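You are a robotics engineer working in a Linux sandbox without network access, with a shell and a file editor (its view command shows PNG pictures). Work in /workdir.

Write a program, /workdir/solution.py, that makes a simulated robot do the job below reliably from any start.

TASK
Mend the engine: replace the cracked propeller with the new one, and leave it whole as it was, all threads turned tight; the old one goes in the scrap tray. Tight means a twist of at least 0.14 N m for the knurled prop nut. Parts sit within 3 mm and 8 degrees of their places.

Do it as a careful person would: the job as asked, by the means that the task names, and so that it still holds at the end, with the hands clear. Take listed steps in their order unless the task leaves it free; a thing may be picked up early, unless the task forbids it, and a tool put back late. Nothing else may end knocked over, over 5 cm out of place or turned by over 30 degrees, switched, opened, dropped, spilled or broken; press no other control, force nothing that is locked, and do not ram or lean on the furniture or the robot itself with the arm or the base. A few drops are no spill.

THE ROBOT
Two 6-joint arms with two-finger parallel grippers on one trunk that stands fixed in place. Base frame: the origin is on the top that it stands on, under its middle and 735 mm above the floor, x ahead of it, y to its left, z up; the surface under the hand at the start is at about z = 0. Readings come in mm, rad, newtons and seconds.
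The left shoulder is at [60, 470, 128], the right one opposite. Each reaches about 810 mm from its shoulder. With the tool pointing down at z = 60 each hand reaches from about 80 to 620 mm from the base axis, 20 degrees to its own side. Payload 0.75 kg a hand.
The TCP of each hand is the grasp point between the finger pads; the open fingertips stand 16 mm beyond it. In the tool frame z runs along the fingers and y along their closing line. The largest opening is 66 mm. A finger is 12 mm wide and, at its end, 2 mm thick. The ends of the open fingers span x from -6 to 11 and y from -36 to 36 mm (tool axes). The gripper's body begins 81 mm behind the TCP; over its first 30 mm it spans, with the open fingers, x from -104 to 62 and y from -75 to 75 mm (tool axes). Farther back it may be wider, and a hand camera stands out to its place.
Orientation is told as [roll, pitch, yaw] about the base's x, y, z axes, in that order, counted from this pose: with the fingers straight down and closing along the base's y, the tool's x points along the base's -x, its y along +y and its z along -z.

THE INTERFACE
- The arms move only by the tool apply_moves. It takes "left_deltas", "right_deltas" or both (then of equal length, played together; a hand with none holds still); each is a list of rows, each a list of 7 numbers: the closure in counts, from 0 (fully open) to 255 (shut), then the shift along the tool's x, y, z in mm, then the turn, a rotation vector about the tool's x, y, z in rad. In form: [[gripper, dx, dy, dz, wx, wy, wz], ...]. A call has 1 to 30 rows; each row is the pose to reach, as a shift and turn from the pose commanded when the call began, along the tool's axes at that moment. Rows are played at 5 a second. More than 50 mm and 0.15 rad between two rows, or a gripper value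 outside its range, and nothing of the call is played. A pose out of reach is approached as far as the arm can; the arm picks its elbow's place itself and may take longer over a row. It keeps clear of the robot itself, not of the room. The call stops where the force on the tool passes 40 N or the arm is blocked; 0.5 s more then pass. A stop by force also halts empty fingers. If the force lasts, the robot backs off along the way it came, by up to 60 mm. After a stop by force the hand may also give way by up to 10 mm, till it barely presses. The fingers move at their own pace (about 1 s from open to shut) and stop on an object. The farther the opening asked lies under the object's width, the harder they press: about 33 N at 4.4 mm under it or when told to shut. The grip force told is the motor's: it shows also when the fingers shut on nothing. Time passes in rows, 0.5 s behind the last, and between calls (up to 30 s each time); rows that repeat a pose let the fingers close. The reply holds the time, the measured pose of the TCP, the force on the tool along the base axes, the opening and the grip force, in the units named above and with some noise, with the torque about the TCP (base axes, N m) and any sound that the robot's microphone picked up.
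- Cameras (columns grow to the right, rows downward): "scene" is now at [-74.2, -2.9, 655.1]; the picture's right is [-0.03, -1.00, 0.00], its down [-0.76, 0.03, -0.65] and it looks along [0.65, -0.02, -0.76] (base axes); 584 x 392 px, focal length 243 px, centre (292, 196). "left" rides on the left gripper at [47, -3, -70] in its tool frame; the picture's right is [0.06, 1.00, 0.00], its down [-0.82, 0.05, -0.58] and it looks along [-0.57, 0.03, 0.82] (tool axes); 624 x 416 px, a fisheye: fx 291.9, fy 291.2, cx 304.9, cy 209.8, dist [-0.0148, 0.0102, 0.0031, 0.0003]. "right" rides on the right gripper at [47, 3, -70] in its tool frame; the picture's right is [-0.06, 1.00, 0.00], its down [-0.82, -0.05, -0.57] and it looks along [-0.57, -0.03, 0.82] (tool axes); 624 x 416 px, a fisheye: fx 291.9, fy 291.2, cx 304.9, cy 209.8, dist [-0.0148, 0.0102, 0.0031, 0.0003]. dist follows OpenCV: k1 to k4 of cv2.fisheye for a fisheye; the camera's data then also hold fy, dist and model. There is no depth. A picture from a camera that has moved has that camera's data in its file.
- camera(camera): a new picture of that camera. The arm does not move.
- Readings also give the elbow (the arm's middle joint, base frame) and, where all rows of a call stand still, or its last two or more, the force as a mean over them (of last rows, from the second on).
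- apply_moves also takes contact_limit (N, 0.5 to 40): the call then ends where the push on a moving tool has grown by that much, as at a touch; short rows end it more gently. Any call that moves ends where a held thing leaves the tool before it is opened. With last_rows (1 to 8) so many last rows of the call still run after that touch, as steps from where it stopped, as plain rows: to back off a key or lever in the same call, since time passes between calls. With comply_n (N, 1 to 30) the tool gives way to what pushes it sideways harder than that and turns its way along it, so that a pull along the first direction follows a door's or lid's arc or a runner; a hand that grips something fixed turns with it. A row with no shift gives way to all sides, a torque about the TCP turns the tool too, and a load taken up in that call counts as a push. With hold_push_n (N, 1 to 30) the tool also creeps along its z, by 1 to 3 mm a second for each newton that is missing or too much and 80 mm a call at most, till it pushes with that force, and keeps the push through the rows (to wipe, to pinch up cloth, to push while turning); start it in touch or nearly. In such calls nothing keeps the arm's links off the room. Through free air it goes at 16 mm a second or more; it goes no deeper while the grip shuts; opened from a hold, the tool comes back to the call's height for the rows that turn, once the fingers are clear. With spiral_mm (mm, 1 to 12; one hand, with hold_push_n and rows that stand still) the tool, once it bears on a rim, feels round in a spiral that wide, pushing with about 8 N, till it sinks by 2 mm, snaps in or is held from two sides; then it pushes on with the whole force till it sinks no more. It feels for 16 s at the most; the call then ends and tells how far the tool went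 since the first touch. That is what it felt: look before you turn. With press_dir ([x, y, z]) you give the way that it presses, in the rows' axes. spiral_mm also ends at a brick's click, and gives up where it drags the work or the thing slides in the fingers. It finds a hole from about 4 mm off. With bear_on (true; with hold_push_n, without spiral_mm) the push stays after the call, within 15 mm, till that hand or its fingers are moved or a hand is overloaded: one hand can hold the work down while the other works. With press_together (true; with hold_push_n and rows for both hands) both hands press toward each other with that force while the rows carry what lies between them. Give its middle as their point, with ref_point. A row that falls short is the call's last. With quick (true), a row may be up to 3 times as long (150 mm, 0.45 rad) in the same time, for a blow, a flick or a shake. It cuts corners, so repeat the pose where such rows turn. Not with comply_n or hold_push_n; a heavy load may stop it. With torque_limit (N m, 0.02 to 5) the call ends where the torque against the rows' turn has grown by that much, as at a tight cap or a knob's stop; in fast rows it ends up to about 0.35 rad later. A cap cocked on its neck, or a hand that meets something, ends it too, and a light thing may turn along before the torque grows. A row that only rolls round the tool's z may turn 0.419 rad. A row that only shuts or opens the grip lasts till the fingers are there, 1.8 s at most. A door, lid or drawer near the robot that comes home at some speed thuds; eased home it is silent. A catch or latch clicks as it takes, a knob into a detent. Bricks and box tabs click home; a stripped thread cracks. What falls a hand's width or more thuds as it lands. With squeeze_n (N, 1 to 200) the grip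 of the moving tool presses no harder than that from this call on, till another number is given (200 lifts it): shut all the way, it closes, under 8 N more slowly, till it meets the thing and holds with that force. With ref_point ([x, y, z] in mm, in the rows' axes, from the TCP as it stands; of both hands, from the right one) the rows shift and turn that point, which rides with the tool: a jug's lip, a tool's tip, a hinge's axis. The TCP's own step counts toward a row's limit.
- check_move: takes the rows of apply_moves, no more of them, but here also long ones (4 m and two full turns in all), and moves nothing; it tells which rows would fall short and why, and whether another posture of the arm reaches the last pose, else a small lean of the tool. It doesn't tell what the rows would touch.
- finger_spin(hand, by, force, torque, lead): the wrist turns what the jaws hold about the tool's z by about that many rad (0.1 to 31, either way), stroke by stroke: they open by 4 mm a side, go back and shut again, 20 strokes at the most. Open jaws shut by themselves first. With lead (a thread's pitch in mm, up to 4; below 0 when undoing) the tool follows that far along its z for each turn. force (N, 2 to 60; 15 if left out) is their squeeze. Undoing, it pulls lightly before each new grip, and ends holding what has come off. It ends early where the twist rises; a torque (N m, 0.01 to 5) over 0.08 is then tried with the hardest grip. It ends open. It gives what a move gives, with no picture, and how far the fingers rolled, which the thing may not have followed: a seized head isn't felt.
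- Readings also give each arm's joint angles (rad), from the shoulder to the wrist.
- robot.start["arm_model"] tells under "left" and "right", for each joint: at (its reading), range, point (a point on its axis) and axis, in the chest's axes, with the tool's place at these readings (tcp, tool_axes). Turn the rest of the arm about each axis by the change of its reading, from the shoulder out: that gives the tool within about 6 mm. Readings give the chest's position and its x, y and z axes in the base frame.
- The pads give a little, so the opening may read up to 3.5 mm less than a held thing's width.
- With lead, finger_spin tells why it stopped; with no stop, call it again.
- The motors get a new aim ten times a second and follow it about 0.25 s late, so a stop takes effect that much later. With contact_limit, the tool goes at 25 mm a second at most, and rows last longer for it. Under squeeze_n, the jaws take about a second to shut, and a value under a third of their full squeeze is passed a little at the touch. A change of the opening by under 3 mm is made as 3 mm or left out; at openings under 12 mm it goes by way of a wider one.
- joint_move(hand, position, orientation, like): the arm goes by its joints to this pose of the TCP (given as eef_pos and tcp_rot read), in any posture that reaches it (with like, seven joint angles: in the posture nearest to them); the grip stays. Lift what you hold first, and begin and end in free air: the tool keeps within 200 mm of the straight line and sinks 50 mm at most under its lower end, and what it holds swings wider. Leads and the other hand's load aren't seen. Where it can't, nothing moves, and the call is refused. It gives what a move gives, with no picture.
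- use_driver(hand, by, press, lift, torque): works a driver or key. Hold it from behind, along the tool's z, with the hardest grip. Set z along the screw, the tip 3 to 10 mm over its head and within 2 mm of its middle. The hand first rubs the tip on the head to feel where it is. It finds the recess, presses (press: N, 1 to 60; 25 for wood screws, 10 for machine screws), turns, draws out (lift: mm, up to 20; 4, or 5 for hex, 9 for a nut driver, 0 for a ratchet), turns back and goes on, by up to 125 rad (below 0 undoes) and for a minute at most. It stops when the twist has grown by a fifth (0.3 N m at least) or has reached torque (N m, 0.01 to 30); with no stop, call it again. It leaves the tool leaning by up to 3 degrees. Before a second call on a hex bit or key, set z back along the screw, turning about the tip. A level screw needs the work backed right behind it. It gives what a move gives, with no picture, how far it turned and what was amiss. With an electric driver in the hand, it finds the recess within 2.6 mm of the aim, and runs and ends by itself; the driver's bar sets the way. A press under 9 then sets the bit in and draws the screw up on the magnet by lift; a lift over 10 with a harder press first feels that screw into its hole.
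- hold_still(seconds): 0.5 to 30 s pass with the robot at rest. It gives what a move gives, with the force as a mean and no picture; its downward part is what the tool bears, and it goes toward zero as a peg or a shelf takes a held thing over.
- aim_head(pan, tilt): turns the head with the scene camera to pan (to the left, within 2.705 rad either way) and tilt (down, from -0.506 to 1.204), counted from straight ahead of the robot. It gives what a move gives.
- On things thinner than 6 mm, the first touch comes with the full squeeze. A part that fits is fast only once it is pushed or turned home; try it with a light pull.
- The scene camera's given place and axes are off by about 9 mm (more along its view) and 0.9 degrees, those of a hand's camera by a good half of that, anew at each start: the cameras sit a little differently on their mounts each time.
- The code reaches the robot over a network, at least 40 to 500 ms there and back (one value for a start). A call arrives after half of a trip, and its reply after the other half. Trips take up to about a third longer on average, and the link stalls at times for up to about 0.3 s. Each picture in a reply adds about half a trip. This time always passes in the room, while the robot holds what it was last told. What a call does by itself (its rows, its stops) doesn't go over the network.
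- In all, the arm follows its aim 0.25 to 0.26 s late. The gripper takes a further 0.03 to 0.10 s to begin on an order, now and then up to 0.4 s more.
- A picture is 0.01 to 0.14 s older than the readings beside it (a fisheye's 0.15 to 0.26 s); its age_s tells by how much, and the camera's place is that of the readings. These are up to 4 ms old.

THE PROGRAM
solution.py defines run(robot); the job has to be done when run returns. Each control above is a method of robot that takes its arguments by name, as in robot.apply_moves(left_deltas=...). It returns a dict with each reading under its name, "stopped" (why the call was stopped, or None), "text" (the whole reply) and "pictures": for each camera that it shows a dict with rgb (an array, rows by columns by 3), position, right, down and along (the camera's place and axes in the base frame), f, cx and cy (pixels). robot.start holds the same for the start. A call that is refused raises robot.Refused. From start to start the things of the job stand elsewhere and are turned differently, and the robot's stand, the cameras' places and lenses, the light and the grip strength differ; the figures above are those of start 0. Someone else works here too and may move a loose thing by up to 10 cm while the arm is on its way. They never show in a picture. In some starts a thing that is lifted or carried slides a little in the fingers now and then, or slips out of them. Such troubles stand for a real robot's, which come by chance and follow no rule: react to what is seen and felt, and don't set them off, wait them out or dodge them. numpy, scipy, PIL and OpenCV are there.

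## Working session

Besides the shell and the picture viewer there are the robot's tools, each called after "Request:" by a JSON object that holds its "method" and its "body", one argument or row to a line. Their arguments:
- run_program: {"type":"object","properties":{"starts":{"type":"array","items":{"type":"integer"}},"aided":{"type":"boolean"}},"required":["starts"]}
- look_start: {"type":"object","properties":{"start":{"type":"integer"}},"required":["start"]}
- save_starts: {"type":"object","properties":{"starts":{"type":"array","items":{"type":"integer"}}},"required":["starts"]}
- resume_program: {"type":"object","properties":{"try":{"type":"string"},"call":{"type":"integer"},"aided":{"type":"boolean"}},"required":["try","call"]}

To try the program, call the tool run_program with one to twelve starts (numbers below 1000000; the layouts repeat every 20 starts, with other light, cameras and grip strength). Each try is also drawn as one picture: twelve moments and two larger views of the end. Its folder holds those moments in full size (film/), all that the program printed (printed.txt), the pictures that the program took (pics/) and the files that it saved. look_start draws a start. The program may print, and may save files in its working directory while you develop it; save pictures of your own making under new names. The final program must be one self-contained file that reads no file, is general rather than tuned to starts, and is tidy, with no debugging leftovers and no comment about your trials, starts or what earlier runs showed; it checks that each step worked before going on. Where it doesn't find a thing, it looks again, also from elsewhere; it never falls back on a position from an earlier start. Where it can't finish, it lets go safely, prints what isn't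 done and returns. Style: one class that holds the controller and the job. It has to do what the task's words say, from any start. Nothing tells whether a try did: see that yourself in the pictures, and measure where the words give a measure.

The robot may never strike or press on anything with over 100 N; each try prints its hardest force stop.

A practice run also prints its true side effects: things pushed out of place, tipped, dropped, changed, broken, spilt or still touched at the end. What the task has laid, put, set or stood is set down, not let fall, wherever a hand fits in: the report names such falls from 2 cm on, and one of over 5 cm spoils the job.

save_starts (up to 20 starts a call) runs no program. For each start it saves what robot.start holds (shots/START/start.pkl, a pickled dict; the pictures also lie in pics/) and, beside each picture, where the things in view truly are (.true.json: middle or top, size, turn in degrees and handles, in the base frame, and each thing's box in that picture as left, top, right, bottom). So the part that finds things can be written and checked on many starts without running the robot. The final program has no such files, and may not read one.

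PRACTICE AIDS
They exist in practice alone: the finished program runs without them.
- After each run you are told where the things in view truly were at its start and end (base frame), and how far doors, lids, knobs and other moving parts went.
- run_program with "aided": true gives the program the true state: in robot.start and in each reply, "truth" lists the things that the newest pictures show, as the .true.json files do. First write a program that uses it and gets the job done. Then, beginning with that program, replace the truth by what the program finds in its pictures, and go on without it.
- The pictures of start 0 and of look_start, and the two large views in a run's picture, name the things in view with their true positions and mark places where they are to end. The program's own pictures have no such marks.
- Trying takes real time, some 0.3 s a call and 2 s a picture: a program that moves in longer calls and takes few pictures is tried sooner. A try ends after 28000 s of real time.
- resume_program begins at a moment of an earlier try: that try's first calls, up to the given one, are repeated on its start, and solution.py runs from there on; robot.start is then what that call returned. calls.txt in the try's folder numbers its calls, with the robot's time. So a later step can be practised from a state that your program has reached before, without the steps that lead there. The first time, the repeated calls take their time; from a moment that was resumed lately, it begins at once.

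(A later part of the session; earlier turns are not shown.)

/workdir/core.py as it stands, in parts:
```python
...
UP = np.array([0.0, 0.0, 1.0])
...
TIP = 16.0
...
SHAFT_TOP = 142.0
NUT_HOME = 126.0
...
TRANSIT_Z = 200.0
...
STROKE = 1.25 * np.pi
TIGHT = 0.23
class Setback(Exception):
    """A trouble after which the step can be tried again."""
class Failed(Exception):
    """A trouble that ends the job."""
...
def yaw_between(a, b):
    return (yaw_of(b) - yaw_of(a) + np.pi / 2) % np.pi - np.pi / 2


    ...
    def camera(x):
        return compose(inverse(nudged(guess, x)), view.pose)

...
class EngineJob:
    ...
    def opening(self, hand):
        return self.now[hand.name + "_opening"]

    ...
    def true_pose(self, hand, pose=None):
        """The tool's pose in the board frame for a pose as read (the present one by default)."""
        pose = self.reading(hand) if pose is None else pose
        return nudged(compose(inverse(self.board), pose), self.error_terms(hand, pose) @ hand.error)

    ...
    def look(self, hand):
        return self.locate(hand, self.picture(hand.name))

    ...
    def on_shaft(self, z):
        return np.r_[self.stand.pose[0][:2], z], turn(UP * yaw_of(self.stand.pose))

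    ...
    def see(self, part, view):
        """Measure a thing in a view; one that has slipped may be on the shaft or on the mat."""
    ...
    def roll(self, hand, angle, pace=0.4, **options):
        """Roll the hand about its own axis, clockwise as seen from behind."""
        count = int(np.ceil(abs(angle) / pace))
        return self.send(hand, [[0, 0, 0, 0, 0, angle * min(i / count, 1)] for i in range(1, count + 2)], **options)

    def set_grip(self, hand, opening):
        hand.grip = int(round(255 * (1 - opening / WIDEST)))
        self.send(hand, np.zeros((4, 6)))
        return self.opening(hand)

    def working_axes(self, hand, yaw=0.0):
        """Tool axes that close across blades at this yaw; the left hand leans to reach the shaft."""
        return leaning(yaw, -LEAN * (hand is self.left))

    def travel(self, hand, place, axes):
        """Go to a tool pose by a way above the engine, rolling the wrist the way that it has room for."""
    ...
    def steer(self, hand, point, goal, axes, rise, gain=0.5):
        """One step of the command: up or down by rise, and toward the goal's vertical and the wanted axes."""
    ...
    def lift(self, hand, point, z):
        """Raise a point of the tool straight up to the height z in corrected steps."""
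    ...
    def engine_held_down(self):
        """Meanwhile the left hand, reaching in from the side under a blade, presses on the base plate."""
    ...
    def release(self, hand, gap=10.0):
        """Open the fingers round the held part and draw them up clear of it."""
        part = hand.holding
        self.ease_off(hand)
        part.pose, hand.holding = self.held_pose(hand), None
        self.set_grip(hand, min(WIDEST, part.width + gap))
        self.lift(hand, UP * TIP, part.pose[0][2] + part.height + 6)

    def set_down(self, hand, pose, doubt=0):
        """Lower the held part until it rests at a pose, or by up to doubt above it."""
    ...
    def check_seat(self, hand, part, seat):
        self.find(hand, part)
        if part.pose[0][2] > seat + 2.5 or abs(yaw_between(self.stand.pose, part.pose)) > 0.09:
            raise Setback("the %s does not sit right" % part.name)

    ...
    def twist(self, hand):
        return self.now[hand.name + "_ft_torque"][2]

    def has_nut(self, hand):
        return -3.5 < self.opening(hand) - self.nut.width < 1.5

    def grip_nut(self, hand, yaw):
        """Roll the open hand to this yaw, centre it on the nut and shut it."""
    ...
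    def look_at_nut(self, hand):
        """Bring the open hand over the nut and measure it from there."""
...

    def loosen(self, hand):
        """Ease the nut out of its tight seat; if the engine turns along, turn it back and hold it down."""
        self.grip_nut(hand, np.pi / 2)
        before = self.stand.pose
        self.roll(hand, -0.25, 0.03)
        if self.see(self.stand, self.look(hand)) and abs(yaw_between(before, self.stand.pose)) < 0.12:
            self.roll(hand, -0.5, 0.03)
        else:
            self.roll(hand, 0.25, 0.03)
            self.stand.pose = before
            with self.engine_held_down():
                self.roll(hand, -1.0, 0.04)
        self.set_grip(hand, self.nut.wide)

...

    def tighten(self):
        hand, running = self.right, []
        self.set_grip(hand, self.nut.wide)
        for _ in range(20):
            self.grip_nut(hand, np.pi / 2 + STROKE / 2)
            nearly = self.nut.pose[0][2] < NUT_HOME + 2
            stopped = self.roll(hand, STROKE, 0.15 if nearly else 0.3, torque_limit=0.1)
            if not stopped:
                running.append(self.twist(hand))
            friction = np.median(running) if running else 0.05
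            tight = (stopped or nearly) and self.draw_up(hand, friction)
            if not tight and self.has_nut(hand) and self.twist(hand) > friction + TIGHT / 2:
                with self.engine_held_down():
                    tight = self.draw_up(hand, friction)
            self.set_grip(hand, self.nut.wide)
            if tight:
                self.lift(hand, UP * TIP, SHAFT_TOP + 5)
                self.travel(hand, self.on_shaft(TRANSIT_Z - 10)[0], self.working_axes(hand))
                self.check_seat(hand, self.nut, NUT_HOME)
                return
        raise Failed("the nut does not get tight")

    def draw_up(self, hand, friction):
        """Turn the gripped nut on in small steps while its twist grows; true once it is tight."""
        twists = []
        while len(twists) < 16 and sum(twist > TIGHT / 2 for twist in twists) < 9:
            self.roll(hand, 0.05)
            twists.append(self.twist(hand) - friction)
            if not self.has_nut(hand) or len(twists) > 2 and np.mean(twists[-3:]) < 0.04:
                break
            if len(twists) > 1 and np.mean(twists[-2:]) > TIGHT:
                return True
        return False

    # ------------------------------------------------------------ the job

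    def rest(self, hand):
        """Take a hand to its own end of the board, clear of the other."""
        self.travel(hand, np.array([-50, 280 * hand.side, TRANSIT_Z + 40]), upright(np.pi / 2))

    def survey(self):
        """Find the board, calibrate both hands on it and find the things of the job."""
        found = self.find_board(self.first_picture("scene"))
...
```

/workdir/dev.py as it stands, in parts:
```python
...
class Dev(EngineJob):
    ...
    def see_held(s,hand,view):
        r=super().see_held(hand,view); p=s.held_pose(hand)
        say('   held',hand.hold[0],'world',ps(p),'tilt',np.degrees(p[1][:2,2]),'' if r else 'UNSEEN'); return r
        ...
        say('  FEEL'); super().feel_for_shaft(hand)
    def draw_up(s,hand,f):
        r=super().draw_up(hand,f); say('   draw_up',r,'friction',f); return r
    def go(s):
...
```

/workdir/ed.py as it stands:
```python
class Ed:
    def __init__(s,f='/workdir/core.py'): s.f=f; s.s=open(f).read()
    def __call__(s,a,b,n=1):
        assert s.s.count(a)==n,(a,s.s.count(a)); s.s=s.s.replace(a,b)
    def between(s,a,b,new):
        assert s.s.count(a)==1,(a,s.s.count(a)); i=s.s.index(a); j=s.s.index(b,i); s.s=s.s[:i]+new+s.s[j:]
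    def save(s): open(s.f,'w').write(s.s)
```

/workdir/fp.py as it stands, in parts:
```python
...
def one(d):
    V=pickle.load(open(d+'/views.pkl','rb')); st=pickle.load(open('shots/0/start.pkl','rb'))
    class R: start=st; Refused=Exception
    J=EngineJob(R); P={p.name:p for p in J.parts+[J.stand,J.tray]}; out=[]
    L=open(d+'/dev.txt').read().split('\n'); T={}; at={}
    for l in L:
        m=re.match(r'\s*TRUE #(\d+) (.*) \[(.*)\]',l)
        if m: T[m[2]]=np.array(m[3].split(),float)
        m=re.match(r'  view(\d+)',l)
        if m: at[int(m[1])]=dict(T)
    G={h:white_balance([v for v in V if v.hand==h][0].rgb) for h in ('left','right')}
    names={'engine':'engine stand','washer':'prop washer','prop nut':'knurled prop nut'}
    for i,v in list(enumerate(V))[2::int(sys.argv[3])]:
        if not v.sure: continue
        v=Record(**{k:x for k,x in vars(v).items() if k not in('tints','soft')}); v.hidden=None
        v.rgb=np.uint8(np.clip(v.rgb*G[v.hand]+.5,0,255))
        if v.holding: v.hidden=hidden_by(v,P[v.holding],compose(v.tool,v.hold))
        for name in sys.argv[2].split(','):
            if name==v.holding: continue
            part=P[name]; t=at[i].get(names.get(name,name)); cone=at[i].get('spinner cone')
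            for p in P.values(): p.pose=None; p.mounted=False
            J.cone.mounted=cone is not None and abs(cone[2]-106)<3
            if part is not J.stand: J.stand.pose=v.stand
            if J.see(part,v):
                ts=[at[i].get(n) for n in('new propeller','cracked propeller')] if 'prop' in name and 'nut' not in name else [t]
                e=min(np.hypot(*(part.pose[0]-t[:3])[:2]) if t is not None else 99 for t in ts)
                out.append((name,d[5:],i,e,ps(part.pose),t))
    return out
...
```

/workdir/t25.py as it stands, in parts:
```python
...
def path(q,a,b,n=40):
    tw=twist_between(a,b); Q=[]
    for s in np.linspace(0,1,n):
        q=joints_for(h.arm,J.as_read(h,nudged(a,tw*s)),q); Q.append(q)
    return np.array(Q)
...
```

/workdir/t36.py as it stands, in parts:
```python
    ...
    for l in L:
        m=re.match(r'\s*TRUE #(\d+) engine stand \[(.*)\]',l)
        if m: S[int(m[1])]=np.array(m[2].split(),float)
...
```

```bash
cd /workdir && python3 - <<'E'
from ed import Ed
rep=Ed()
rep('''        if self.see(self.stand, self.look(hand)) and abs(yaw_between(before, self.stand.pose)) < 0.12:
            self.roll(hand, -0.5, 0.03)
''','''        if self.engine_stayed(hand, before):
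            self.roll(hand, -0.5, 0.03)
''')
rep('''    def loosen(self, hand):
''','''    def engine_stayed(self, hand, before):
        return self.see(self.stand, self.look(hand)) and abs(yaw_between(before, self.stand.pose)) < 0.12

    def loosen(self, hand):
''')
s=rep.s if hasattr(rep,'s') else None
rep.save()
s=open('core.py').read()
a=s.index('    def tighten(self):'); b=s.index('    # ------------------------------------------------------------ the job')
s=s[:a]+'''    def tighten(self):
        """Run the nut down stroke by stroke until it resists, then draw it up."""
        hand, running = self.right, []
        self.set_grip(hand, self.nut.wide)
        for _ in range(20):
            friction = np.median(running) if running else 0.05
            self.grip_nut(hand, np.pi / 2 + STROKE / 2)
            pace = 0.15 if self.nut.pose[0][2] < NUT_HOME + 2 else 0.3
            resists = self.roll(hand, STROKE, pace, torque_limit=0.1) or self.twist(hand) > friction + 0.08
            if not resists:
                running.append(abs(self.twist(hand)))
            tight = resists and self.draw_up(hand, friction)
            self.set_grip(hand, self.nut.wide)
            if tight:
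                self.lift(hand, UP * TIP, SHAFT_TOP + 5)
                self.travel(hand, self.on_shaft(TRANSIT_Z - 10)[0], self.working_axes(hand))
                self.check_seat(hand, self.nut, NUT_HOME)
                return
        raise Failed("the nut does not get tight")

    def draw_up(self, hand, friction, held_down=False):
        """Turn the gripped nut on in small steps; true once it is tight, false if it runs free.

        The twist sags while the fingers slip over a ridge of the knurl. They keep on, as a new grip can undo the nut.
        """
        before, twists = self.stand.pose, []
        for step in range(1, 24):
            self.roll(hand, 0.05)
            twists.append(self.twist(hand) - friction)
            if not self.has_nut(hand) or step >= 3 and np.mean(twists) < 0.04:
                break
            if step >= 3 and np.mean(twists[-3:]) > TIGHT:
                return True
            if step % 8 == 0 and not held_down and not self.engine_stayed(hand, before):
                with self.engine_held_down():
                    return self.draw_up(hand, friction, True)
        return False

'''+s[b:]
open('core.py','w').write(s)
s=open('dev.py').read()
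s=s.replace("def draw_up(s,hand,f):\n        r=super().draw_up(hand,f);","def draw_up(s,hand,f,*a):\n        r=super().draw_up(hand,f,*a);")
open('dev.py','w').write(s)
E
awk 'length>120{print FILENAME": "FNR": "length}' core.py; grep -n '^== s[789]' runs/038_start30*/dev.txt; sed -n 1,30p exp.py | cut -c1-160
```

```text
runs/038_start302/dev.txt:803:== s7 #549 t719 put the nut on
runs/038_start302/dev.txt:913:== s8 #616 t799 tighten the nut
runs/038_start302/dev.txt:1028:== s9 #699 t942 put the spinner cone on
runs/038_start305/dev.txt:722:== s7 #482 t618 put the nut on
runs/038_start305/dev.txt:813:== s8 #539 t684 tighten the nut
runs/038_start305/dev.txt:969:== s9 #660 t866 put the spinner cone on
runs/038_start306/dev.txt:780:== s7 #540 t694 put the nut on
runs/038_start306/dev.txt:865:== s8 #593 t757 tighten the nut
runs/038_start306/dev.txt:1014:== s9 #702 t927 put the spinner cone on
from dev import *
import glob
def which(start):
    for f in glob.glob('/workdir/shots/1??/start.pkl'):
        s=pickle.load(open(f,'rb'))
        if np.allclose(s['pictures']['scene']['position'],start['pictures']['scene']['position'],atol=0.02) and np.allclose(s['pictures']['right']['position'],s
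class Exp(Dev):
    forced=None
    def grips(s,hand,part):
        W=super().grips(hand,part)
        if s.forced is not None and not part.mounted:
            side,height=part.grasp; a=s.forced
            return [(a,np.array([side,0,11.])-a.T@(UP*max(height,5.5)))]
        return W
    def displace(s,part,spot):
        """Leave the part at spot while the job believes it at its old place."""
        h=s.right; old=part.pose
        part.pose=(np.r_[spot,12.],np.eye(3)); a=s.grips(h,part)[0][0]; part.pose=old
        lean=np.arcsin(-a[2,0]); s.forced=leaning(0,lean)
        if abs(s.forced[2,0]-a[2,0])>.01: s.forced=leaning(0,-lean)
        s.take(h,part); s.forced=None
        def goal():
            r=a@h.hold[1].T; return np.r_[spot,12.],turn(UP*np.arctan2(r[1,0],r[0,0]))
        s.carry(h,goal(),40); s.see_held(h,s.look(h)); s.set_down(h,goal()); s.release(h); s.draw_back(h)
        part.pose=old; say('  DISPLACED',spot)
    def steps(s):
        S=EngineJob.steps(s); n=which(s.robot.start); r=s.right; out=S[:3]
        plan=PLAN[n]
        if isinstance(plan,dict): out=S; s.drops=plan
        else:
```

```bash
cd /workdir && python3 - <<'E'
from ed import Ed
rep=Ed()
rep('''            friction = np.median(running) if running else 0.05
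            self.grip_nut(hand, np.pi / 2 + STROKE / 2)
            pace = 0.15 if self.nut.pose[0][2] < NUT_HOME + 2 else 0.3
            resists = self.roll(hand, STROKE, pace, torque_limit=0.1) or self.twist(hand) > friction + 0.08
            if not resists:
                running.append(abs(self.twist(hand)))
            tight = resists and self.draw_up(hand, friction)
''','''            self.grip_nut(hand, np.pi / 2 + STROKE / 2)
            nearly = self.nut.pose[0][2] < NUT_HOME + 2
            stopped = self.roll(hand, STROKE, 0.15 if nearly else 0.3, torque_limit=0.1)
            if not stopped:
                running.append(abs(self.twist(hand)))
            friction = np.median(running) if running else 0.05
            tight = (stopped or self.twist(hand) > friction + 0.08) and self.draw_up(hand, friction)
''')
rep.save()
E
cat > exp3.py <<'E'
from dev import *
class Exp(Dev):
    seq=None
    def roll(s,hand,angle,pace=0.4,**o):
        r=super().roll(hand,angle,pace,**o)
        if s.seq is not None and angle>0: s.seq.append('%.2f/%.1f%s'%(s.twist(hand),s.opening(hand),'S' if r else ''))
        return r
    def report(s,name):
        T=s.robot.camera(camera='right')['truth']; T=T['things'] if isinstance(T,dict) else T
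        d={t['name']:t for t in T}; n,e=d['knurled prop nut'],d['engine stand']
        print(name,'nut',n['yaw']-e['yaw'],'eng',e['yaw'],e['centre'][:2],' '.join(s.seq[-26:])); s.seq=[]
    def again(s,off):
        h=s.right; s.look_at_nut(h)
        now=s.flat
        s.grip_nut(h,np.pi/2); s.roll(h,-0.8,0.03); s.set_grip(h,s.nut.wide)
        s.grip_nut(h,np.pi/2); s.roll(h,-0.785,0.1); s.set_grip(h,s.nut.wide)
        s.grip_nut(h,np.pi/2); s.roll(h,np.radians(off-22.5-45),0.1); s.set_grip(h,s.nut.wide)
        s.seq=[]; s.tighten(); s.report('off %d'%off)
    def steps(s):
        s.flat=0
        def first(): s.seq=[]; s.tighten(); s.report('first')
        return [('t',first)]+[('a',lambda o=o:s.again(o)) for o in (9,15,22,30,12,18,0)]
E
cat > solution.py <<'E'
import sys; sys.path.insert(0,'/workdir')
from exp3 import *
def run(robot): Exp(robot,'038_start302/s8').go()
E
```

```text
(no output)
```

Request:
{"method": "resume_program", "body": {
  "try": "038_start302",
  "call": 616,
  "aided": true
}}

```text
start 302: the program ran to its end; ended at 1537 s after 534 calls; force stops 0; side effects: none; picture: runs/042_start302/film.png
truly, at the start (base frame, mm): engine stand middle [328.0, -70.0, 77.0], turned -90.0 degrees; new propeller middle [440.0, -290.0, 26.0], turned -90.0 degrees; spinner cone middle [330.0, -70.0, 140.0], turned -90.0 degrees; cracked propeller middle [330.0, -70.0, 115.0], turned -90.0 degrees; scrap tray top [460.0, 135.0, 16.0], turned -90.0 degrees; teal project board middle [370.0, -70.0, 14.0], turned -90.0 degrees; scrap tray middle [460.0, 135.0, 23.0], turned -90.0 degrees; engine leaflet middle [644.0, -190.0, 133.0], turned -89.0 degrees
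truly, at the end (base frame, mm): engine stand middle [324.0, -77.0, 77.0], turned -92.0 degrees; new propeller middle [327.0, -77.0, 115.0], turned -92.0 degrees; prop washer middle [327.0, -77.0, 124.0], turned -91.0 degrees; knurled prop nut middle [326.0, -77.0, 133.0], turned 86.0 degrees; spinner cone middle [290.0, -350.0, 46.0], turned -90.0 degrees; cracked propeller middle [458.0, 137.0, 22.0], turned -89.0 degrees; scrap tray top [453.0, 137.0, 16.0], turned -90.0 degrees; teal project board middle [370.0, -70.0, 14.0], turned -90.0 degrees; scrap tray middle [453.0, 137.0, 23.0], turned -90.0 degrees; engine leaflet middle [644.0, -190.0, 133.0], turned -89.0 degrees
first nut 177.0 eng -90.0 [325.0, -74.0] 0.08/21.2 0.02/21.2 0.01/21.2 0.09/21.2 0.02/21.2 0.05/21.2 0.04/21.2 0.06/21.2 0.06/21.2 -0.18/21.2S 0.24/21.2 0.23/21.2 0.30/21.2 0.28/21.2 0.28/21.2
off 9 nut 176.0 eng -91.0 [324.0, -76.0] -0.21/21.2S 0.17/21.2 0.22/21.2 0.25/21.2 0.28/21.2 0.27/21.2 0.42/21.2
off 15 nut 177.0 eng -91.0 [325.0, -76.0] -0.17/21.2S 0.19/21.2 0.23/21.2 0.19/21.2 0.24/21.2 0.28/21.2 0.27/21.2 0.30/21.2
off 22 nut 176.0 eng -91.0 [325.0, -76.0] -0.25/22.7S 0.16/22.7 0.25/22.7 0.30/22.7 0.28/22.7 0.22/22.7 0.21/22.7 0.12/22.3 0.07/22.3 -0.07/21.6 0.08/21.2 0.20/21.2 0.26/21.2 0.31/21.2 0.38/21.2
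off 30 nut 177.0 eng -92.0 [324.0, -77.0] -0.06/22.3S 0.24/22.3 0.29/22.3 0.27/22.3 0.31/22.3
off 12 nut 177.0 eng -92.0 [324.0, -77.0] -0.23/21.2S 0.19/21.2 0.23/21.2 0.26/21.2 0.26/21.2 0.31/21.2 0.25/21.2 0.29/21.2
off 18 nut 177.0 eng -92.0 [324.0, -77.0] -0.18/22.3S -0.05/22.3 0.11/22.0 0.03/21.6 0.03/21.6S 0.30/21.6 0.31/21.6 0.47/21.6
off 0 nut 178.0 eng -92.0 [324.0, -77.0] -0.18/21.2S 0.17/21.2 0.30/21.2 0.24/21.2 0.29/21.2 0.32/21.2
The engine is mended.
```

```bash
cd /workdir && cp core.py core_v9.py && python3 - <<'E'
import glob
L=[l.split() for l in open('runs/037_start305/calls.txt')]
cams=[int(l[0]) for l in L if l[3]=='camera']
pics=sorted(int(f.split('/')[-1].split('_')[0]) for f in glob.glob('runs/037_start305/pics/*.png'))[3:]
m=dict(zip(pics,cams)); print(m[589],m[611])
p=None
for l in L[m[589]-2:m[611]]:
    print(l[0],l[3][:5],'%.1f'%(float(l[1])-p) if p else '',end=' | '); p=float(l[1])
E
```

```text
538 559
537 apply  | 538 camer 0.1 | 539 apply 1.9 | 540 apply 1.3 | 541 apply 1.2 | 542 apply 1.2 | 543 apply 1.2 | 544 apply 1.2 | 545 apply 2.0 | 546 apply 1.6 | 547 apply 1.2 | 548 apply 1.3 | 549 apply 1.2 | 550 apply 1.2 | 551 apply 1.2 | 552 apply 1.2 | 553 apply 1.2 | 554 apply 1.3 | 555 apply 1.2 | 556 apply 1.2 | 557 apply 1.6 | 558 apply 2.0 | 559 camer 0.2 | 
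```

```bash
cd /workdir && cat > solution.py <<'E'
def run(robot):
    def show(o):
        c=robot.camera(camera='right'); T=c['truth']; T=T['things'] if isinstance(T,dict) else T
        print(o['right_eef_pos'],o['right_opening'],o['right_grip_force'],o['right_force'][2],[l for l in o['text'].split('\n') if not l.startswith(('left','right','chest','head','clock'))],[(t['centre'],t['foot_top_z'],t['tilt']) for t in T if t['name']=='knurled prop nut'])
    show(robot.start)
    for i in range(9): show(robot.apply_moves(right_deltas=[[255,0,0,-2.5,0,0,0],[255,0,0,-5,0,0,0],[255,0,0,-5,0,0,0]]))
E
```

```text
(no output)
```

Request:
{"method": "resume_program", "body": {
  "try": "037_start305",
  "call": 539,
  "aided": true
}}

```text
start 305: the program ran to its end; ended at 696 s after 19 calls; force stops 0; side effects: en nut is still touched; picture: runs/043_start305/film.png
truly, at the start (base frame, mm): engine stand middle [328.0, -20.0, 77.0], turned -90.0 degrees; new propeller middle [440.0, -240.0, 26.0], turned -90.0 degrees; spinner cone middle [330.0, -20.0, 140.0], turned -90.0 degrees; cracked propeller middle [330.0, -20.0, 115.0], turned -90.0 degrees; scrap tray top [460.0, 185.0, 16.0], turned -90.0 degrees; teal project board middle [370.0, -20.0, 14.0], turned -90.0 degrees; scrap tray middle [460.0, 185.0, 23.0], turned -90.0 degrees; engine leaflet middle [639.0, -38.0, 133.0], turned -91.0 degrees
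truly, at the end (base frame, mm): engine stand middle [328.0, -20.0, 77.0], turned -90.0 degrees; new propeller middle [331.0, -20.0, 115.0], turned -90.0 degrees; prop washer middle [331.0, -20.0, 124.0], turned -76.0 degrees; knurled prop nut middle [366.0, -262.0, 43.0], turned 135.0 degrees; spinner cone middle [290.0, -300.0, 46.0], turned -90.0 degrees; cracked propeller middle [459.0, 185.0, 22.0], turned -89.0 degrees; scrap tray top [457.0, 187.0, 16.0], turned -90.0 degrees; teal project board middle [370.0, -20.0, 14.0], turned -90.0 degrees; scrap tray middle [457.0, 187.0, 23.0], turned -90.0 degrees; engine leaflet middle [639.0, -38.0, 133.0], turned -91.0 degrees
[371.6, -261.8, 30.8] 22.7 33.3 4.6 [] [([370.0, -260.0, 19.0], [12.0, 25.0], 0)]
[369.2, -263.6, 31.2] 22.7 32.7 -2.9 [] [([368.0, -262.0, 19.0], [12.0, 25.0], 1)]
[368.2, -264.1, 32.2] 22.7 32.5 -3.3 [] [([367.0, -262.0, 20.0], [13.0, 27.0], 1)]
[367.3, -264.6, 35.1] 22.7 32.7 -5.5 [] [([366.0, -263.0, 23.0], [16.0, 29.0], 2)]
[367.5, -264.8, 40.1] 22.7 33.3 -5.6 [] [([366.0, -263.0, 28.0], [21.0, 34.0], 2)]
[367.7, -264.7, 44.0] 22.7 33.3 -5.8 [] [([366.0, -263.0, 32.0], [25.0, 38.0], 2)]
[368.1, -264.3, 50.0] 22.7 33.1 -6.0 [] [([367.0, -262.0, 29.0], [22.0, 36.0], 1)]
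[367.5, -264.4, 54.6] 22.7 33.2 -6.5 [] [([366.0, -262.0, 34.0], [27.0, 41.0], 1)]
[367.8, -264.1, 59.5] 22.7 33.1 -4.8 [] [([366.0, -262.0, 39.0], [32.0, 45.0], 1)]
[367.8, -263.9, 64.1] 22.7 33.4 -4.5 [] [([366.0, -262.0, 43.0], [36.0, 50.0], 2)]
```

```bash
cd /workdir && python3 - <<'E'
import glob,re,numpy as np,collections
D=collections.defaultdict(list)
for d in sorted(glob.glob('runs/0[1-4]*')):
    r=int(d[5:8])
    if r<19: continue
    try: L=open(d+'/dev.txt').read().split('\n')
    except: continue
    if any('DROP' in l or 'DISPLACED' in l for l in L): continue
    st=None;k=0
    for l in L:
        m=re.match(r'== s(\d+)',l)
        if m: st=int(m[1]);k=0
        m=re.match(r'\s+held \[\s*(\S+)\s+(\S+)\s+(\S+?)\s*\] world.* y(\S+) tilt \[\s*(\S+)\s+(\S+?)\s*\](.*)',l)
        if m:
            D[st].append((d[5:],k,*map(float,m.groups()[:6]),m[7])); k+=1
for st in sorted(D):
    A=D[st]; v=np.array([a[2:8] for a in A]); first=np.array([a[1]==0 for a in A]); med=np.median(v[first],0)
    print('s%d'%st,len(set(a[0] for a in A)),'runs; median',med[:3],'sd',np.round(v[first].std(0),1))
    seen=set()
    for a,x in zip(A,v):
        if (abs(x[2]-med[2])>3.5 or abs(x[0]-med[0])>3.5 or a[-1].strip() or np.abs(x[4:]).max()>7) and a[0] not in seen and (st!=4 or True):
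            seen.add(a[0]); print('    ',a)
E
```

```text
s1 63 runs; median [ 1.5 -0.1 20.6] sd [0.7 0.1 1.3 1.8 0.3 0.8]
     ('038_start302', 0, 0.5, -0.1, 16.5, 0.4, -0.6, -2.0, ' ')
s2 40 runs; median [-0.2  0.  18.7] sd [0.6 0.1 1.2 0.3 0.4 0.9]
s3 56 runs; median [ 2.8   0.   13.95] sd [1.8 0.1 2.4 0.3 0.4 1.4]
     ('021_start0', 0, -1.4, -0.1, 19.6, -0.1, -0.8, -0.8, '')
     ('022_start2', 0, -1.8, 0.0, 17.1, -0.5, -0.5, -1.8, '')
     ('022_start3', 0, -0.2, -0.1, 20.0, 0.3, 0.1, -1.2, '')
     ('022_start4', 0, -0.5, 0.0, 18.7, -0.4, -0.4, -0.7, '')
     ('023_start10', 0, -0.8, 0.0, 18.8, -0.2, -0.6, -1.3, '')
     ('023_start12', 0, -0.1, -0.0, 18.9, 1.0, -0.8, -1.5, '')
     ('023_start13', 0, 0.4, 0.1, 19.3, -0.1, -0.2, -3.2, '')
     ('023_start14', 0, -0.7, -0.0, 17.9, 0.4, -1.2, -0.2, '')
     ('023_start16', 0, -0.7, -0.0, 19.6, 1.0, -0.5, -0.8, '')
     ('023_start5', 0, -0.6, -0.1, 18.8, 0.4, -1.3, -0.2, '')
     ('023_start6', 0, -0.8, -0.1, 14.4, 0.6, -0.2, -1.1, '')
     ('023_start7', 0, -0.4, -0.0, 18.1, 0.3, -0.9, -0.4, '')
     ('023_start8', 0, -0.2, -0.0, 19.5, -0.3, -0.3, -1.2, '')
     ('028_start138', 0, 1.9, 0.0, 10.2, 0.0, -0.2, -1.3, ' ')
s4 54 runs; median [-1.15  0.05 17.4 ] sd [2.2 0.1 1.9 1.6 0.4 2.2]
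     ('022_start1', 0, 2.4, -0.0, 12.3, 0.3, -0.3, -2.4, '')
     ('022_start2', 0, 3.4, 0.1, 13.9, -0.2, -0.5, -1.1, '')
     ('022_start3', 0, 2.8, 0.0, 13.3, 0.4, -0.3, -4.0, '')
     ('022_start4', 0, 3.3, 0.1, 13.9, 0.2, -0.4, -2.0, '')
     ('023_start10', 0, 3.4, -0.0, 13.5, -0.2, -0.4, -0.6, '')
     ('023_start11', 0, 4.0, 0.0, 12.7, 0.3, -0.6, -0.9, '')
     ('023_start12', 0, 3.5, 0.1, 14.9, 0.8, -0.3, -0.8, '')
     ('023_start14', 0, 4.1, 0.1, 12.8, 0.5, -0.2, -1.1, '')
     ('023_start15', 0, 3.8, 0.0, 14.4, 0.2, -0.6, -0.8, '')
     ('023_start16', 0, 3.5, -0.0, 14.7, 0.4, -0.4, -0.5, '')
     ('023_start6', 0, 3.3, -0.0, 13.1, 0.1, 0.4, -1.6, '')
     ('023_start7', 0, 2.8, -0.0, 14.4, 0.6, -0.4, -1.5, '')
     ('023_start8', 0, 3.2, -0.0, 13.0, -0.4, -0.2, -0.8, '')
     ('023_start9', 0, 3.3, 0.0, 13.4, -0.3, -0.1, -0.3, '')
     ('024_start18', 0, -2.1, -0.0, 16.9, -1.0, -0.3, -8.2, '')
     ('024_start24', 0, -2.2, 0.3, 18.3, 2.7, 0.8, -8.2, '')
s5 54 runs; median [ 2.35  0.   17.95] sd [1.9 0.1 0.7 1.5 0.4 0.6]
     ('022_start1', 0, -1.8, 0.1, 17.3, 0.3, -0.1, 1.6, '')
     ('022_start2', 0, -2.3, 0.1, 17.9, 0.6, 0.4, 0.0, '')
     ('022_start3', 0, -2.2, 0.0, 17.8, -0.0, 0.3, 0.5, '')
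     ('022_start4', 0, -2.1, 0.1, 17.3, 1.5, 0.2, 0.8, '')
     ('023_start10', 0, -1.4, 0.1, 17.2, 2.0, -0.3, 1.7, '')
     ('023_start12', 0, -1.4, 0.1, 17.5, 1.8, -0.2, -1.8, '')
     ('023_start13', 0, -1.8, 0.0, 17.2, -0.3, 0.0, 0.7, '')
     ('023_start15', 0, -1.2, 0.1, 17.6, 2.3, 0.1, 0.3, '')
     ('023_start7', 0, -2.1, 0.1, 17.5, 0.3, 0.2, -0.5, '')
     ('023_start8', 0, -1.4, 0.1, 17.4, 0.8, -0.3, 0.5, '')
     ('023_start9', 0, -1.7, 0.1, 17.7, -0.1, -0.1, -1.0, '')
s6 54 runs; median [ 3.   0.  16.5] sd [0.6 0.1 1.1 1.1 0.5 0.9]
     ('034_start206', 1, 2.0, -0.0, 16.2, 1.5, 0.0, 7.3, ' ')
     ('034_start208', 1, 1.8, -0.1, 16.7, 0.7, 0.3, 8.9, ' ')
     ('034_start211', 1, 3.3, -0.2, 16.2, 1.4, 0.6, 7.8, ' ')
s7 54 runs; median [ 0.4  0.  18.1] sd [1.5 0.1 1.1 0.9 0.4 1.4]
     ('034_start206', 2, -6.0, -0.2, 28.7, 1.2, -0.1, 6.4, ' ')
     ('034_start211', 2, -4.5, -1.2, 26.3, 1.5, -0.7, 4.4, ' ')
     ('034_start213', 3, -2.8, 0.0, 24.8, 0.8, -0.4, 2.0, ' ')
s8 16 runs; median [-0.2  0.  18.4] sd [0.6 0.1 0.9 0.3 0.4 1.3]
s9 38 runs; median [ 1.5  0.  20.9] sd [0.6 0.1 0.7 2.4 0.3 0.4]
s10 14 runs; median [ 0.3 -0.3 23.4] sd [0.6 0.2 0.8 1.4 0.3 1.1]
     ('023_start16', 2, 4.0, -0.8, 21.0, -86.7, 14.7, -0.5, '')
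```

```bash
cd /workdir && python3 - <<'E'
from ed import Ed
rep=Ed()
rep('''        else:
            self.lift(hand, hand.hold[0], part.pose[0][2] + 14)

''','''        else:
            self.pick_up(hand, part)

    def pick_up(self, hand, part):
        """Lift the gripped part, and put it back if it is seen to have slid toward the fingertips."""
        depth = hand.hold[0][2]
        self.lift(hand, hand.hold[0], part.pose[0][2] + 14)
        if self.see_held(hand, self.look(hand)) and hand.hold[0][2] > depth + 5:
            self.set_down(hand, part.pose)
            self.release(hand)
            raise Setback("the %s has slid in the fingers" % part.name)

''')
rep.save()
E
cat > exp4.py <<'E'
from dev import *
class Exp(Dev):
    def check_still_there(s,hand,part):
        super().check_still_there(hand,part)
        if part is not s.washer and part.name not in s.done:
            z=s.true_pose(hand)[0][2]; goal,axes=s.true_pose(hand)
            while s.true_pose(hand)[0][2]<z+5.5: s.steer(hand,np.zeros(3),goal,axes,2.0)
            s.fake=s.true_pose(hand)[0][2]-z; s.done.add(part.name); print('shallow',part.name,s.fake)
    def pick_up(s,hand,part):
        f,s.fake=s.fake,0
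        if f:
            real=hand.hold; s.lift(hand,real[0],part.pose[0][2]+5)
            hand.hold=real[0]-[0,0,f],real[1]
        super().pick_up(hand,part)
E
cat > solution.py <<'E'
import sys; sys.path.insert(0,'/workdir')
from exp4 import *
def run(robot):
    e=Exp(robot); e.done=set(); e.fake=0; e.go()
E
```

```text
(no output)
```

Request:
{"method": "run_program", "body": {
  "starts": [214,215,216],
  "aided": true
}}

```text
start 214: the program ran to its end; ended at 1338 s after 975 calls; force stops 0; side effects: none; picture: runs/044_start214/film.png
truly, at the start (base frame, mm): engine stand middle [328.0, -20.0, 77.0], turned -90.0 degrees; new propeller middle [440.0, -240.0, 26.0], turned -90.0 degrees; spinner cone middle [330.0, -20.0, 140.0], turned -90.0 degrees; cracked propeller middle [330.0, -20.0, 115.0], turned -90.0 degrees; scrap tray top [460.0, 185.0, 16.0], turned -90.0 degrees; scrap tray middle [460.0, 185.0, 23.0], turned -90.0 degrees; teal project board middle [370.0, -20.0, 14.0], turned -90.0 degrees; engine leaflet middle [635.0, -2.0, 133.0], turned -90.0 degrees
truly, at the end (base frame, mm): engine stand middle [326.0, -23.0, 77.0], turned -92.0 degrees; new propeller middle [328.0, -23.0, 115.0], turned -92.0 degrees; spinner cone middle [328.0, -23.0, 140.0], turned -91.0 degrees; cracked propeller middle [457.0, 185.0, 22.0], turned -89.0 degrees; scrap tray top [454.0, 186.0, 16.0], turned -90.0 degrees; scrap tray middle [454.0, 186.0, 23.0], turned -90.0 degrees; teal project board middle [370.0, -20.0, 14.0], turned -90.0 degrees; engine leaflet middle [635.0, -2.0, 133.0], turned -90.0 degrees
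shallow new propeller 5.735586527443871
Trying again: the new propeller has slid in the fingers
shallow prop nut 6.605671627864364
Trying again: the prop nut has slid in the fingers
shallow spinner cone 6.90715859067415
Trying again: the spinner cone has slid in the fingers
The engine is mended.

start 215: the program ran to its end; ended at 1326 s after 962 calls; force stops 0; side effects: none; picture: runs/044_start215/film.png
truly, at the start (base frame, mm): engine stand middle [328.0, -70.0, 77.0], turned -90.0 degrees; new propeller middle [440.0, -290.0, 26.0], turned -90.0 degrees; spinner cone middle [330.0, -70.0, 140.0], turned -90.0 degrees; cracked propeller middle [330.0, -70.0, 115.0], turned -90.0 degrees; scrap tray top [460.0, 135.0, 16.0], turned -90.0 degrees; teal project board middle [370.0, -70.0, 14.0], turned -90.0 degrees; scrap tray middle [460.0, 135.0, 23.0], turned -90.0 degrees; engine leaflet middle [640.0, -34.0, 133.0], turned -92.0 degrees
truly, at the end (base frame, mm): engine stand middle [326.0, -72.0, 77.0], turned -90.0 degrees; new propeller middle [328.0, -72.0, 115.0], turned -90.0 degrees; spinner cone middle [328.0, -72.0, 140.0], turned -91.0 degrees; cracked propeller middle [458.0, 136.0, 22.0], turned -89.0 degrees; scrap tray top [455.0, 136.0, 16.0], turned -90.0 degrees; scrap tray middle [455.0, 136.0, 23.0], turned -90.0 degrees; teal project board middle [370.0, -70.0, 14.0], turned -90.0 degrees; engine leaflet middle [640.0, -34.0, 133.0], turned -92.0 degrees
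shallow new propeller 7.107682089007405
Trying again: the new propeller has slid in the fingers
shallow prop nut 7.126354583290453
Trying again: the prop nut has slid in the fingers
shallow spinner cone 6.257228639670039
Trying again: the spinner cone has slid in the fingers
The engine is mended.

start 216: the program ran to its end; ended at 1714 s after 1017 calls; force stops 0; side effects: none; picture: runs/044_start216/film.png
truly, at the start (base frame, mm): engine stand middle [328.0, -20.0, 77.0], turned -90.0 degrees; new propeller middle [440.0, -240.0, 26.0], turned -90.0 degrees; spinner cone middle [330.0, -20.0, 140.0], turned -90.0 degrees; cracked propeller middle [330.0, -20.0, 115.0], turned -90.0 degrees; scrap tray top [460.0, 185.0, 16.0], turned -90.0 degrees; teal project board middle [370.0, -20.0, 14.0], turned -90.0 degrees; scrap tray middle [460.0, 185.0, 23.0], turned -90.0 degrees; engine leaflet middle [640.0, -28.0, 133.0], turned -92.0 degrees
truly, at the end (base frame, mm): engine stand middle [325.0, -26.0, 77.0], turned -91.0 degrees; new propeller middle [326.0, -27.0, 115.0], turned -91.0 degrees; spinner cone middle [327.0, -26.0, 140.0], turned -92.0 degrees; cracked propeller middle [457.0, 186.0, 22.0], turned -90.0 degrees; scrap tray top [457.0, 187.0, 16.0], turned -90.0 degrees; scrap tray middle [457.0, 187.0, 23.0], turned -90.0 degrees; teal project board middle [370.0, -20.0, 14.0], turned -90.0 degrees; engine leaflet middle [640.0, -28.0, 133.0], turned -92.0 degrees
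Trying again: the prop nut slipped out of the fingers
shallow prop nut 6.022264088029118
Trying again: the prop nut has slid in the fingers
shallow new propeller 6.583269015237562
Trying again: the new propeller has slid in the fingers
shallow spinner cone 7.143020215010608
Trying again: the spinner cone has slid in the fingers
The engine is mended.
```

```bash
cd /workdir && d=runs/044_start216; n=$(grep -n SETBACK $d/dev.txt | head -1 | cut -d: -f1); sed -n "$((n-28)),$((n+48))p" $d/dev.txt | sed 's/  */ /g' | cut -c1-170
```

```text
 see prop nut True [-42.2 -3.3 133.6] y0.7 | stand [-41.7 -3.1 12. ] y0.7
 #205 r [-40.6 -2.7 192.3] cz1 Fz 3.9 Tz 0.03 op 35.3 
 #206 r [-40. -2.2 181.3] cz5 Fz 3.6 Tz 0.03 op 35.3 
 #207 r [-40.3 -3.1 169.4] cz10 Fz 4.3 Tz 0.0 op 35.3 
 #208 r [-40.3 -3. 166.6] cz10 Fz 4.7 Tz 0.02 op 35.3 
 #209 r [-41.3 -3.5 163.6] cz10 Fz 3.0 Tz 0.0 op 35.3 
 #210 r [-41.3 -3.4 161.7] cz10 Fz 2.9 Tz 0.0 op 35.3 
 #211 r [-41.5 -3.6 159.9] cz10 Fz 2.8 Tz 0.01 op 35.3 
 #212 r [-43.1 -2.7 157.4] cz11 Fz 3.4 Tz 0.03 op 35.3 
 #213 r [-43.1 -2.5 156.2] cz10 Fz 2.1 Tz -0.01 op 35.3 
 #214 r [-42.9 -1.9 154.6] cz9 Fz 2.8 Tz -0.03 op 35.3 
 #215 r [-43.3 -2.7 152.2] cz10 Fz 2.6 Tz -0.02 op 35.3 
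 lower True [-43.3 -2.7 133.2] goal [-42.2 -3.3 133.6] drag 2.8
 TRUE #216 knurled prop nut [-42. -3. 134. 223. 0.]
 #216 r [-42.1 -3.6 152.5] cz10 Fz 1.3 Tz 0.01 op 22.9 
 TRUE #217 knurled prop nut [-42. -3. 137. 223. 0.]
 #217 r [-42.7 -3.3 136.8] cz11 Fz -5.7 Tz -0.05 op 22.9 
 TRUE #218 knurled prop nut [-43. -5. 143. 223. 0.]
 #218 r [-43.9 -4.7 142.1] cz11 Fz -3.0 Tz -0.04 op 22.9 
 TRUE #219 knurled prop nut [-43. -4. 152. 223. 0.]
 #219 r [-43.5 -4. 152.2] cz6 Fz -4.1 Tz -0.03 op 22.9 
 TRUE #220 knurled prop nut [-42. -5. 183. 223. 0.]
 #220 r [-43.3 -4.8 183.1] cz-2 Fz -5.0 Tz -0.01 op 22.9 
 TRUE #221 knurled prop nut [ 2. -239. 178. 222. 1.]
 #221 r [ 0.9 -238.8 177.5] cz4 Fz 2.0 Tz -0.01 op 22.9 
 TRUE #222 knurled prop nut [ 2. -238. 12. 201. 0.]
 !! #222 stopped in row 8 (right hand): the held thing left the tool; the commanded pose is now the measured one ['stopped in row 8 (right hand): the held thing left the 
 #222 r [ 1.7 -238.5 77.3] cz0 Fz -0.3 Tz -0.03 op 0.0 
 SETBACK the prop nut slipped out of the fingers
 #223 r [ 1.8 -238.4 77.3] cz0 Fz 0.0 Tz -0.01 op 12.0 
 #224 r [ 0.2 -239.9 77.2] cz5 Fz -2.5 Tz -0.01 op 12.0 
 #225 r [ 0.6 -239.3 80.5] cz7 Fz -4.6 Tz -0.01 op 12.0 
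 #226 r [ 1.8 -238.8 84.6] cz8 Fz -5.1 Tz -0.01 op 12.0 
 #227 r [ 1.5 -238.6 89.7] cz8 Fz -3.9 Tz -0.05 op 12.0 
 #228 r [ 1.8 -238.5 94.2] cz8 Fz -4.3 Tz -0.07 op 12.0 
 #229 r [ 1.6 -238.7 99. ] cz8 Fz -4.4 Tz 0.0 op 12.0 
 #230 r [ 1.9 -238.4 104.5] cz8 Fz -4.8 Tz -0.02 op 12.0 
 #231 r [ 1.6 -238.8 109.5] cz8 Fz -4.5 Tz -0.01 op 12.0 
 #232 r [ 1.9 -238.7 114. ] cz8 Fz -5.2 Tz -0.04 op 12.0 
 #233 r [ 2.4 -238.4 119.2] cz8 Fz -4.7 Tz -0.05 op 12.0 
 #234 r [ 1.8 -238.9 192.1] cz8 Fz -3.3 Tz 0.01 op 12.0 
 #235 r [ 1.3 -239.5 193.4] cz7 Fz -3.1 Tz -0.01 op 65.5 
 view24 #236 r sure True sur [ 0.6 0.6 -0.1] tool [ 1.9 -238.9 193.3]
 see prop nut True [ 2.3 -238.7 12. ] y0.0 
 #237 r [ 2.2 -238.9 194.4] cz5 Fz -3.3 Tz 0.01 op 34.6 
 #238 r [ 3.9 -238.3 83.7] cz-5 Fz 3.3 Tz 0.01 op 34.6 
 view25 #239 r sure True sur [-0.1 -0. -0.2] tool [ 3.8 -238.3 83.5]
 see prop nut True [ 2.2 -238.5 12. ] y0.0 
 #240 r [ 3.3 -238.7 76.1] cz-4 Fz 3.9 Tz 0.0 op 34.6 
 #241 r [ 2.6 -238. 69.5] cz-5 Fz 2.9 Tz 0.0 op 34.6 
 #242 r [ 1.9 -237.2 61.9] cz-4 Fz 1.8 Tz 0.0 op 34.6 
 #243 r [ 1.5 -237.3 55. ] cz-4 Fz 2.7 Tz -0.04 op 34.6 
 #244 r [ 2. -238. 50.2] cz-4 Fz 2.6 Tz -0.01 op 34.6 
 #245 r [ 2.6 -237.4 46.6] cz-5 Fz 3.0 Tz -0.01 op 34.6 
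 #246 r [ 2.2 -238.1 43.9] cz-5 Fz 3.2 Tz -0.05 op 34.6 
 #247 r [ 2.3 -239.2 41.1] cz-4 Fz 3.1 Tz 0.02 op 34.6 
 #248 r [ 2.4 -239.1 39.1] cz-4 Fz 3.1 Tz -0.01 op 34.6 
 #249 r [ 2.4 -239.1 37.8] cz-5 Fz 2.6 Tz -0.01 op 34.6 
 #250 r [ 2.9 -239. 35.1] cz-4 Fz 2.9 Tz 0.04 op 34.6 
 #251 r [ 2.8 -239.1 33.5] cz-5 Fz 3.3 Tz 0.04 op 34.6 
 #252 r [ 2.1 -238.8 31.8] cz-5 Fz 4.1 Tz 0.03 op 34.6 
 lower True [ 2.1 -238.8 12.8] goal [ 2.2 -238.5 12. ] drag 3.1
 view26 #253 r sure True sur [ 0.1 -0.2 0.3] tool [ 2.2 -239.1 32.1]
 see prop nut True [ 2.3 -238.5 12. ] y0.0 
 #254 r [ 1.8 -239.2 31.6] cz-3 Fz 1.6 Tz -0.02 op 34.6 
 #255 r [ 0.7 -240.2 31.8] cz-1 Fz -0.4 Tz 0.05 op 34.6 
 #256 r [ 0.3 -240.4 31.9] cz1 Fz -1.3 Tz 0.06 op 34.6 
 #257 r [ 0.6 -240.2 32. ] cz3 Fz -0.9 Tz 0.04 op 34.6 
 #258 r [ 0.5 -240.2 32.3] cz5 Fz -3.7 Tz 0.01 op 34.6 
 #259 r [ 1.5 -239.5 33.9] cz5 Fz -3.8 Tz 0.03 op 34.6 
 #260 r [ 2.3 -239.3 34.8] cz6 Fz -4.1 Tz -0.03 op 34.6 
 #261 r [ 2.5 -239.4 36.6] cz7 Fz -5.2 Tz -0.06 op 34.6 
 #262 r [ 1.6 -239.6 38.1] cz7 Fz -6.6 Tz -0.05 op 34.6 
 #263 r [ 2.1 -239.4 38.8] cz6 Fz -0.1 Tz -0.03 op 21.2 
 TRUE #264 knurled prop nut [ 2. -239. 16. 201. 0.]
 #264 r [ 2. -238.9 15.5] cz8 Fz -5.1 Tz -0.04 op 21.2 
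 TRUE #265 knurled prop nut [ 1. -238. 21. 201. 0.]
```

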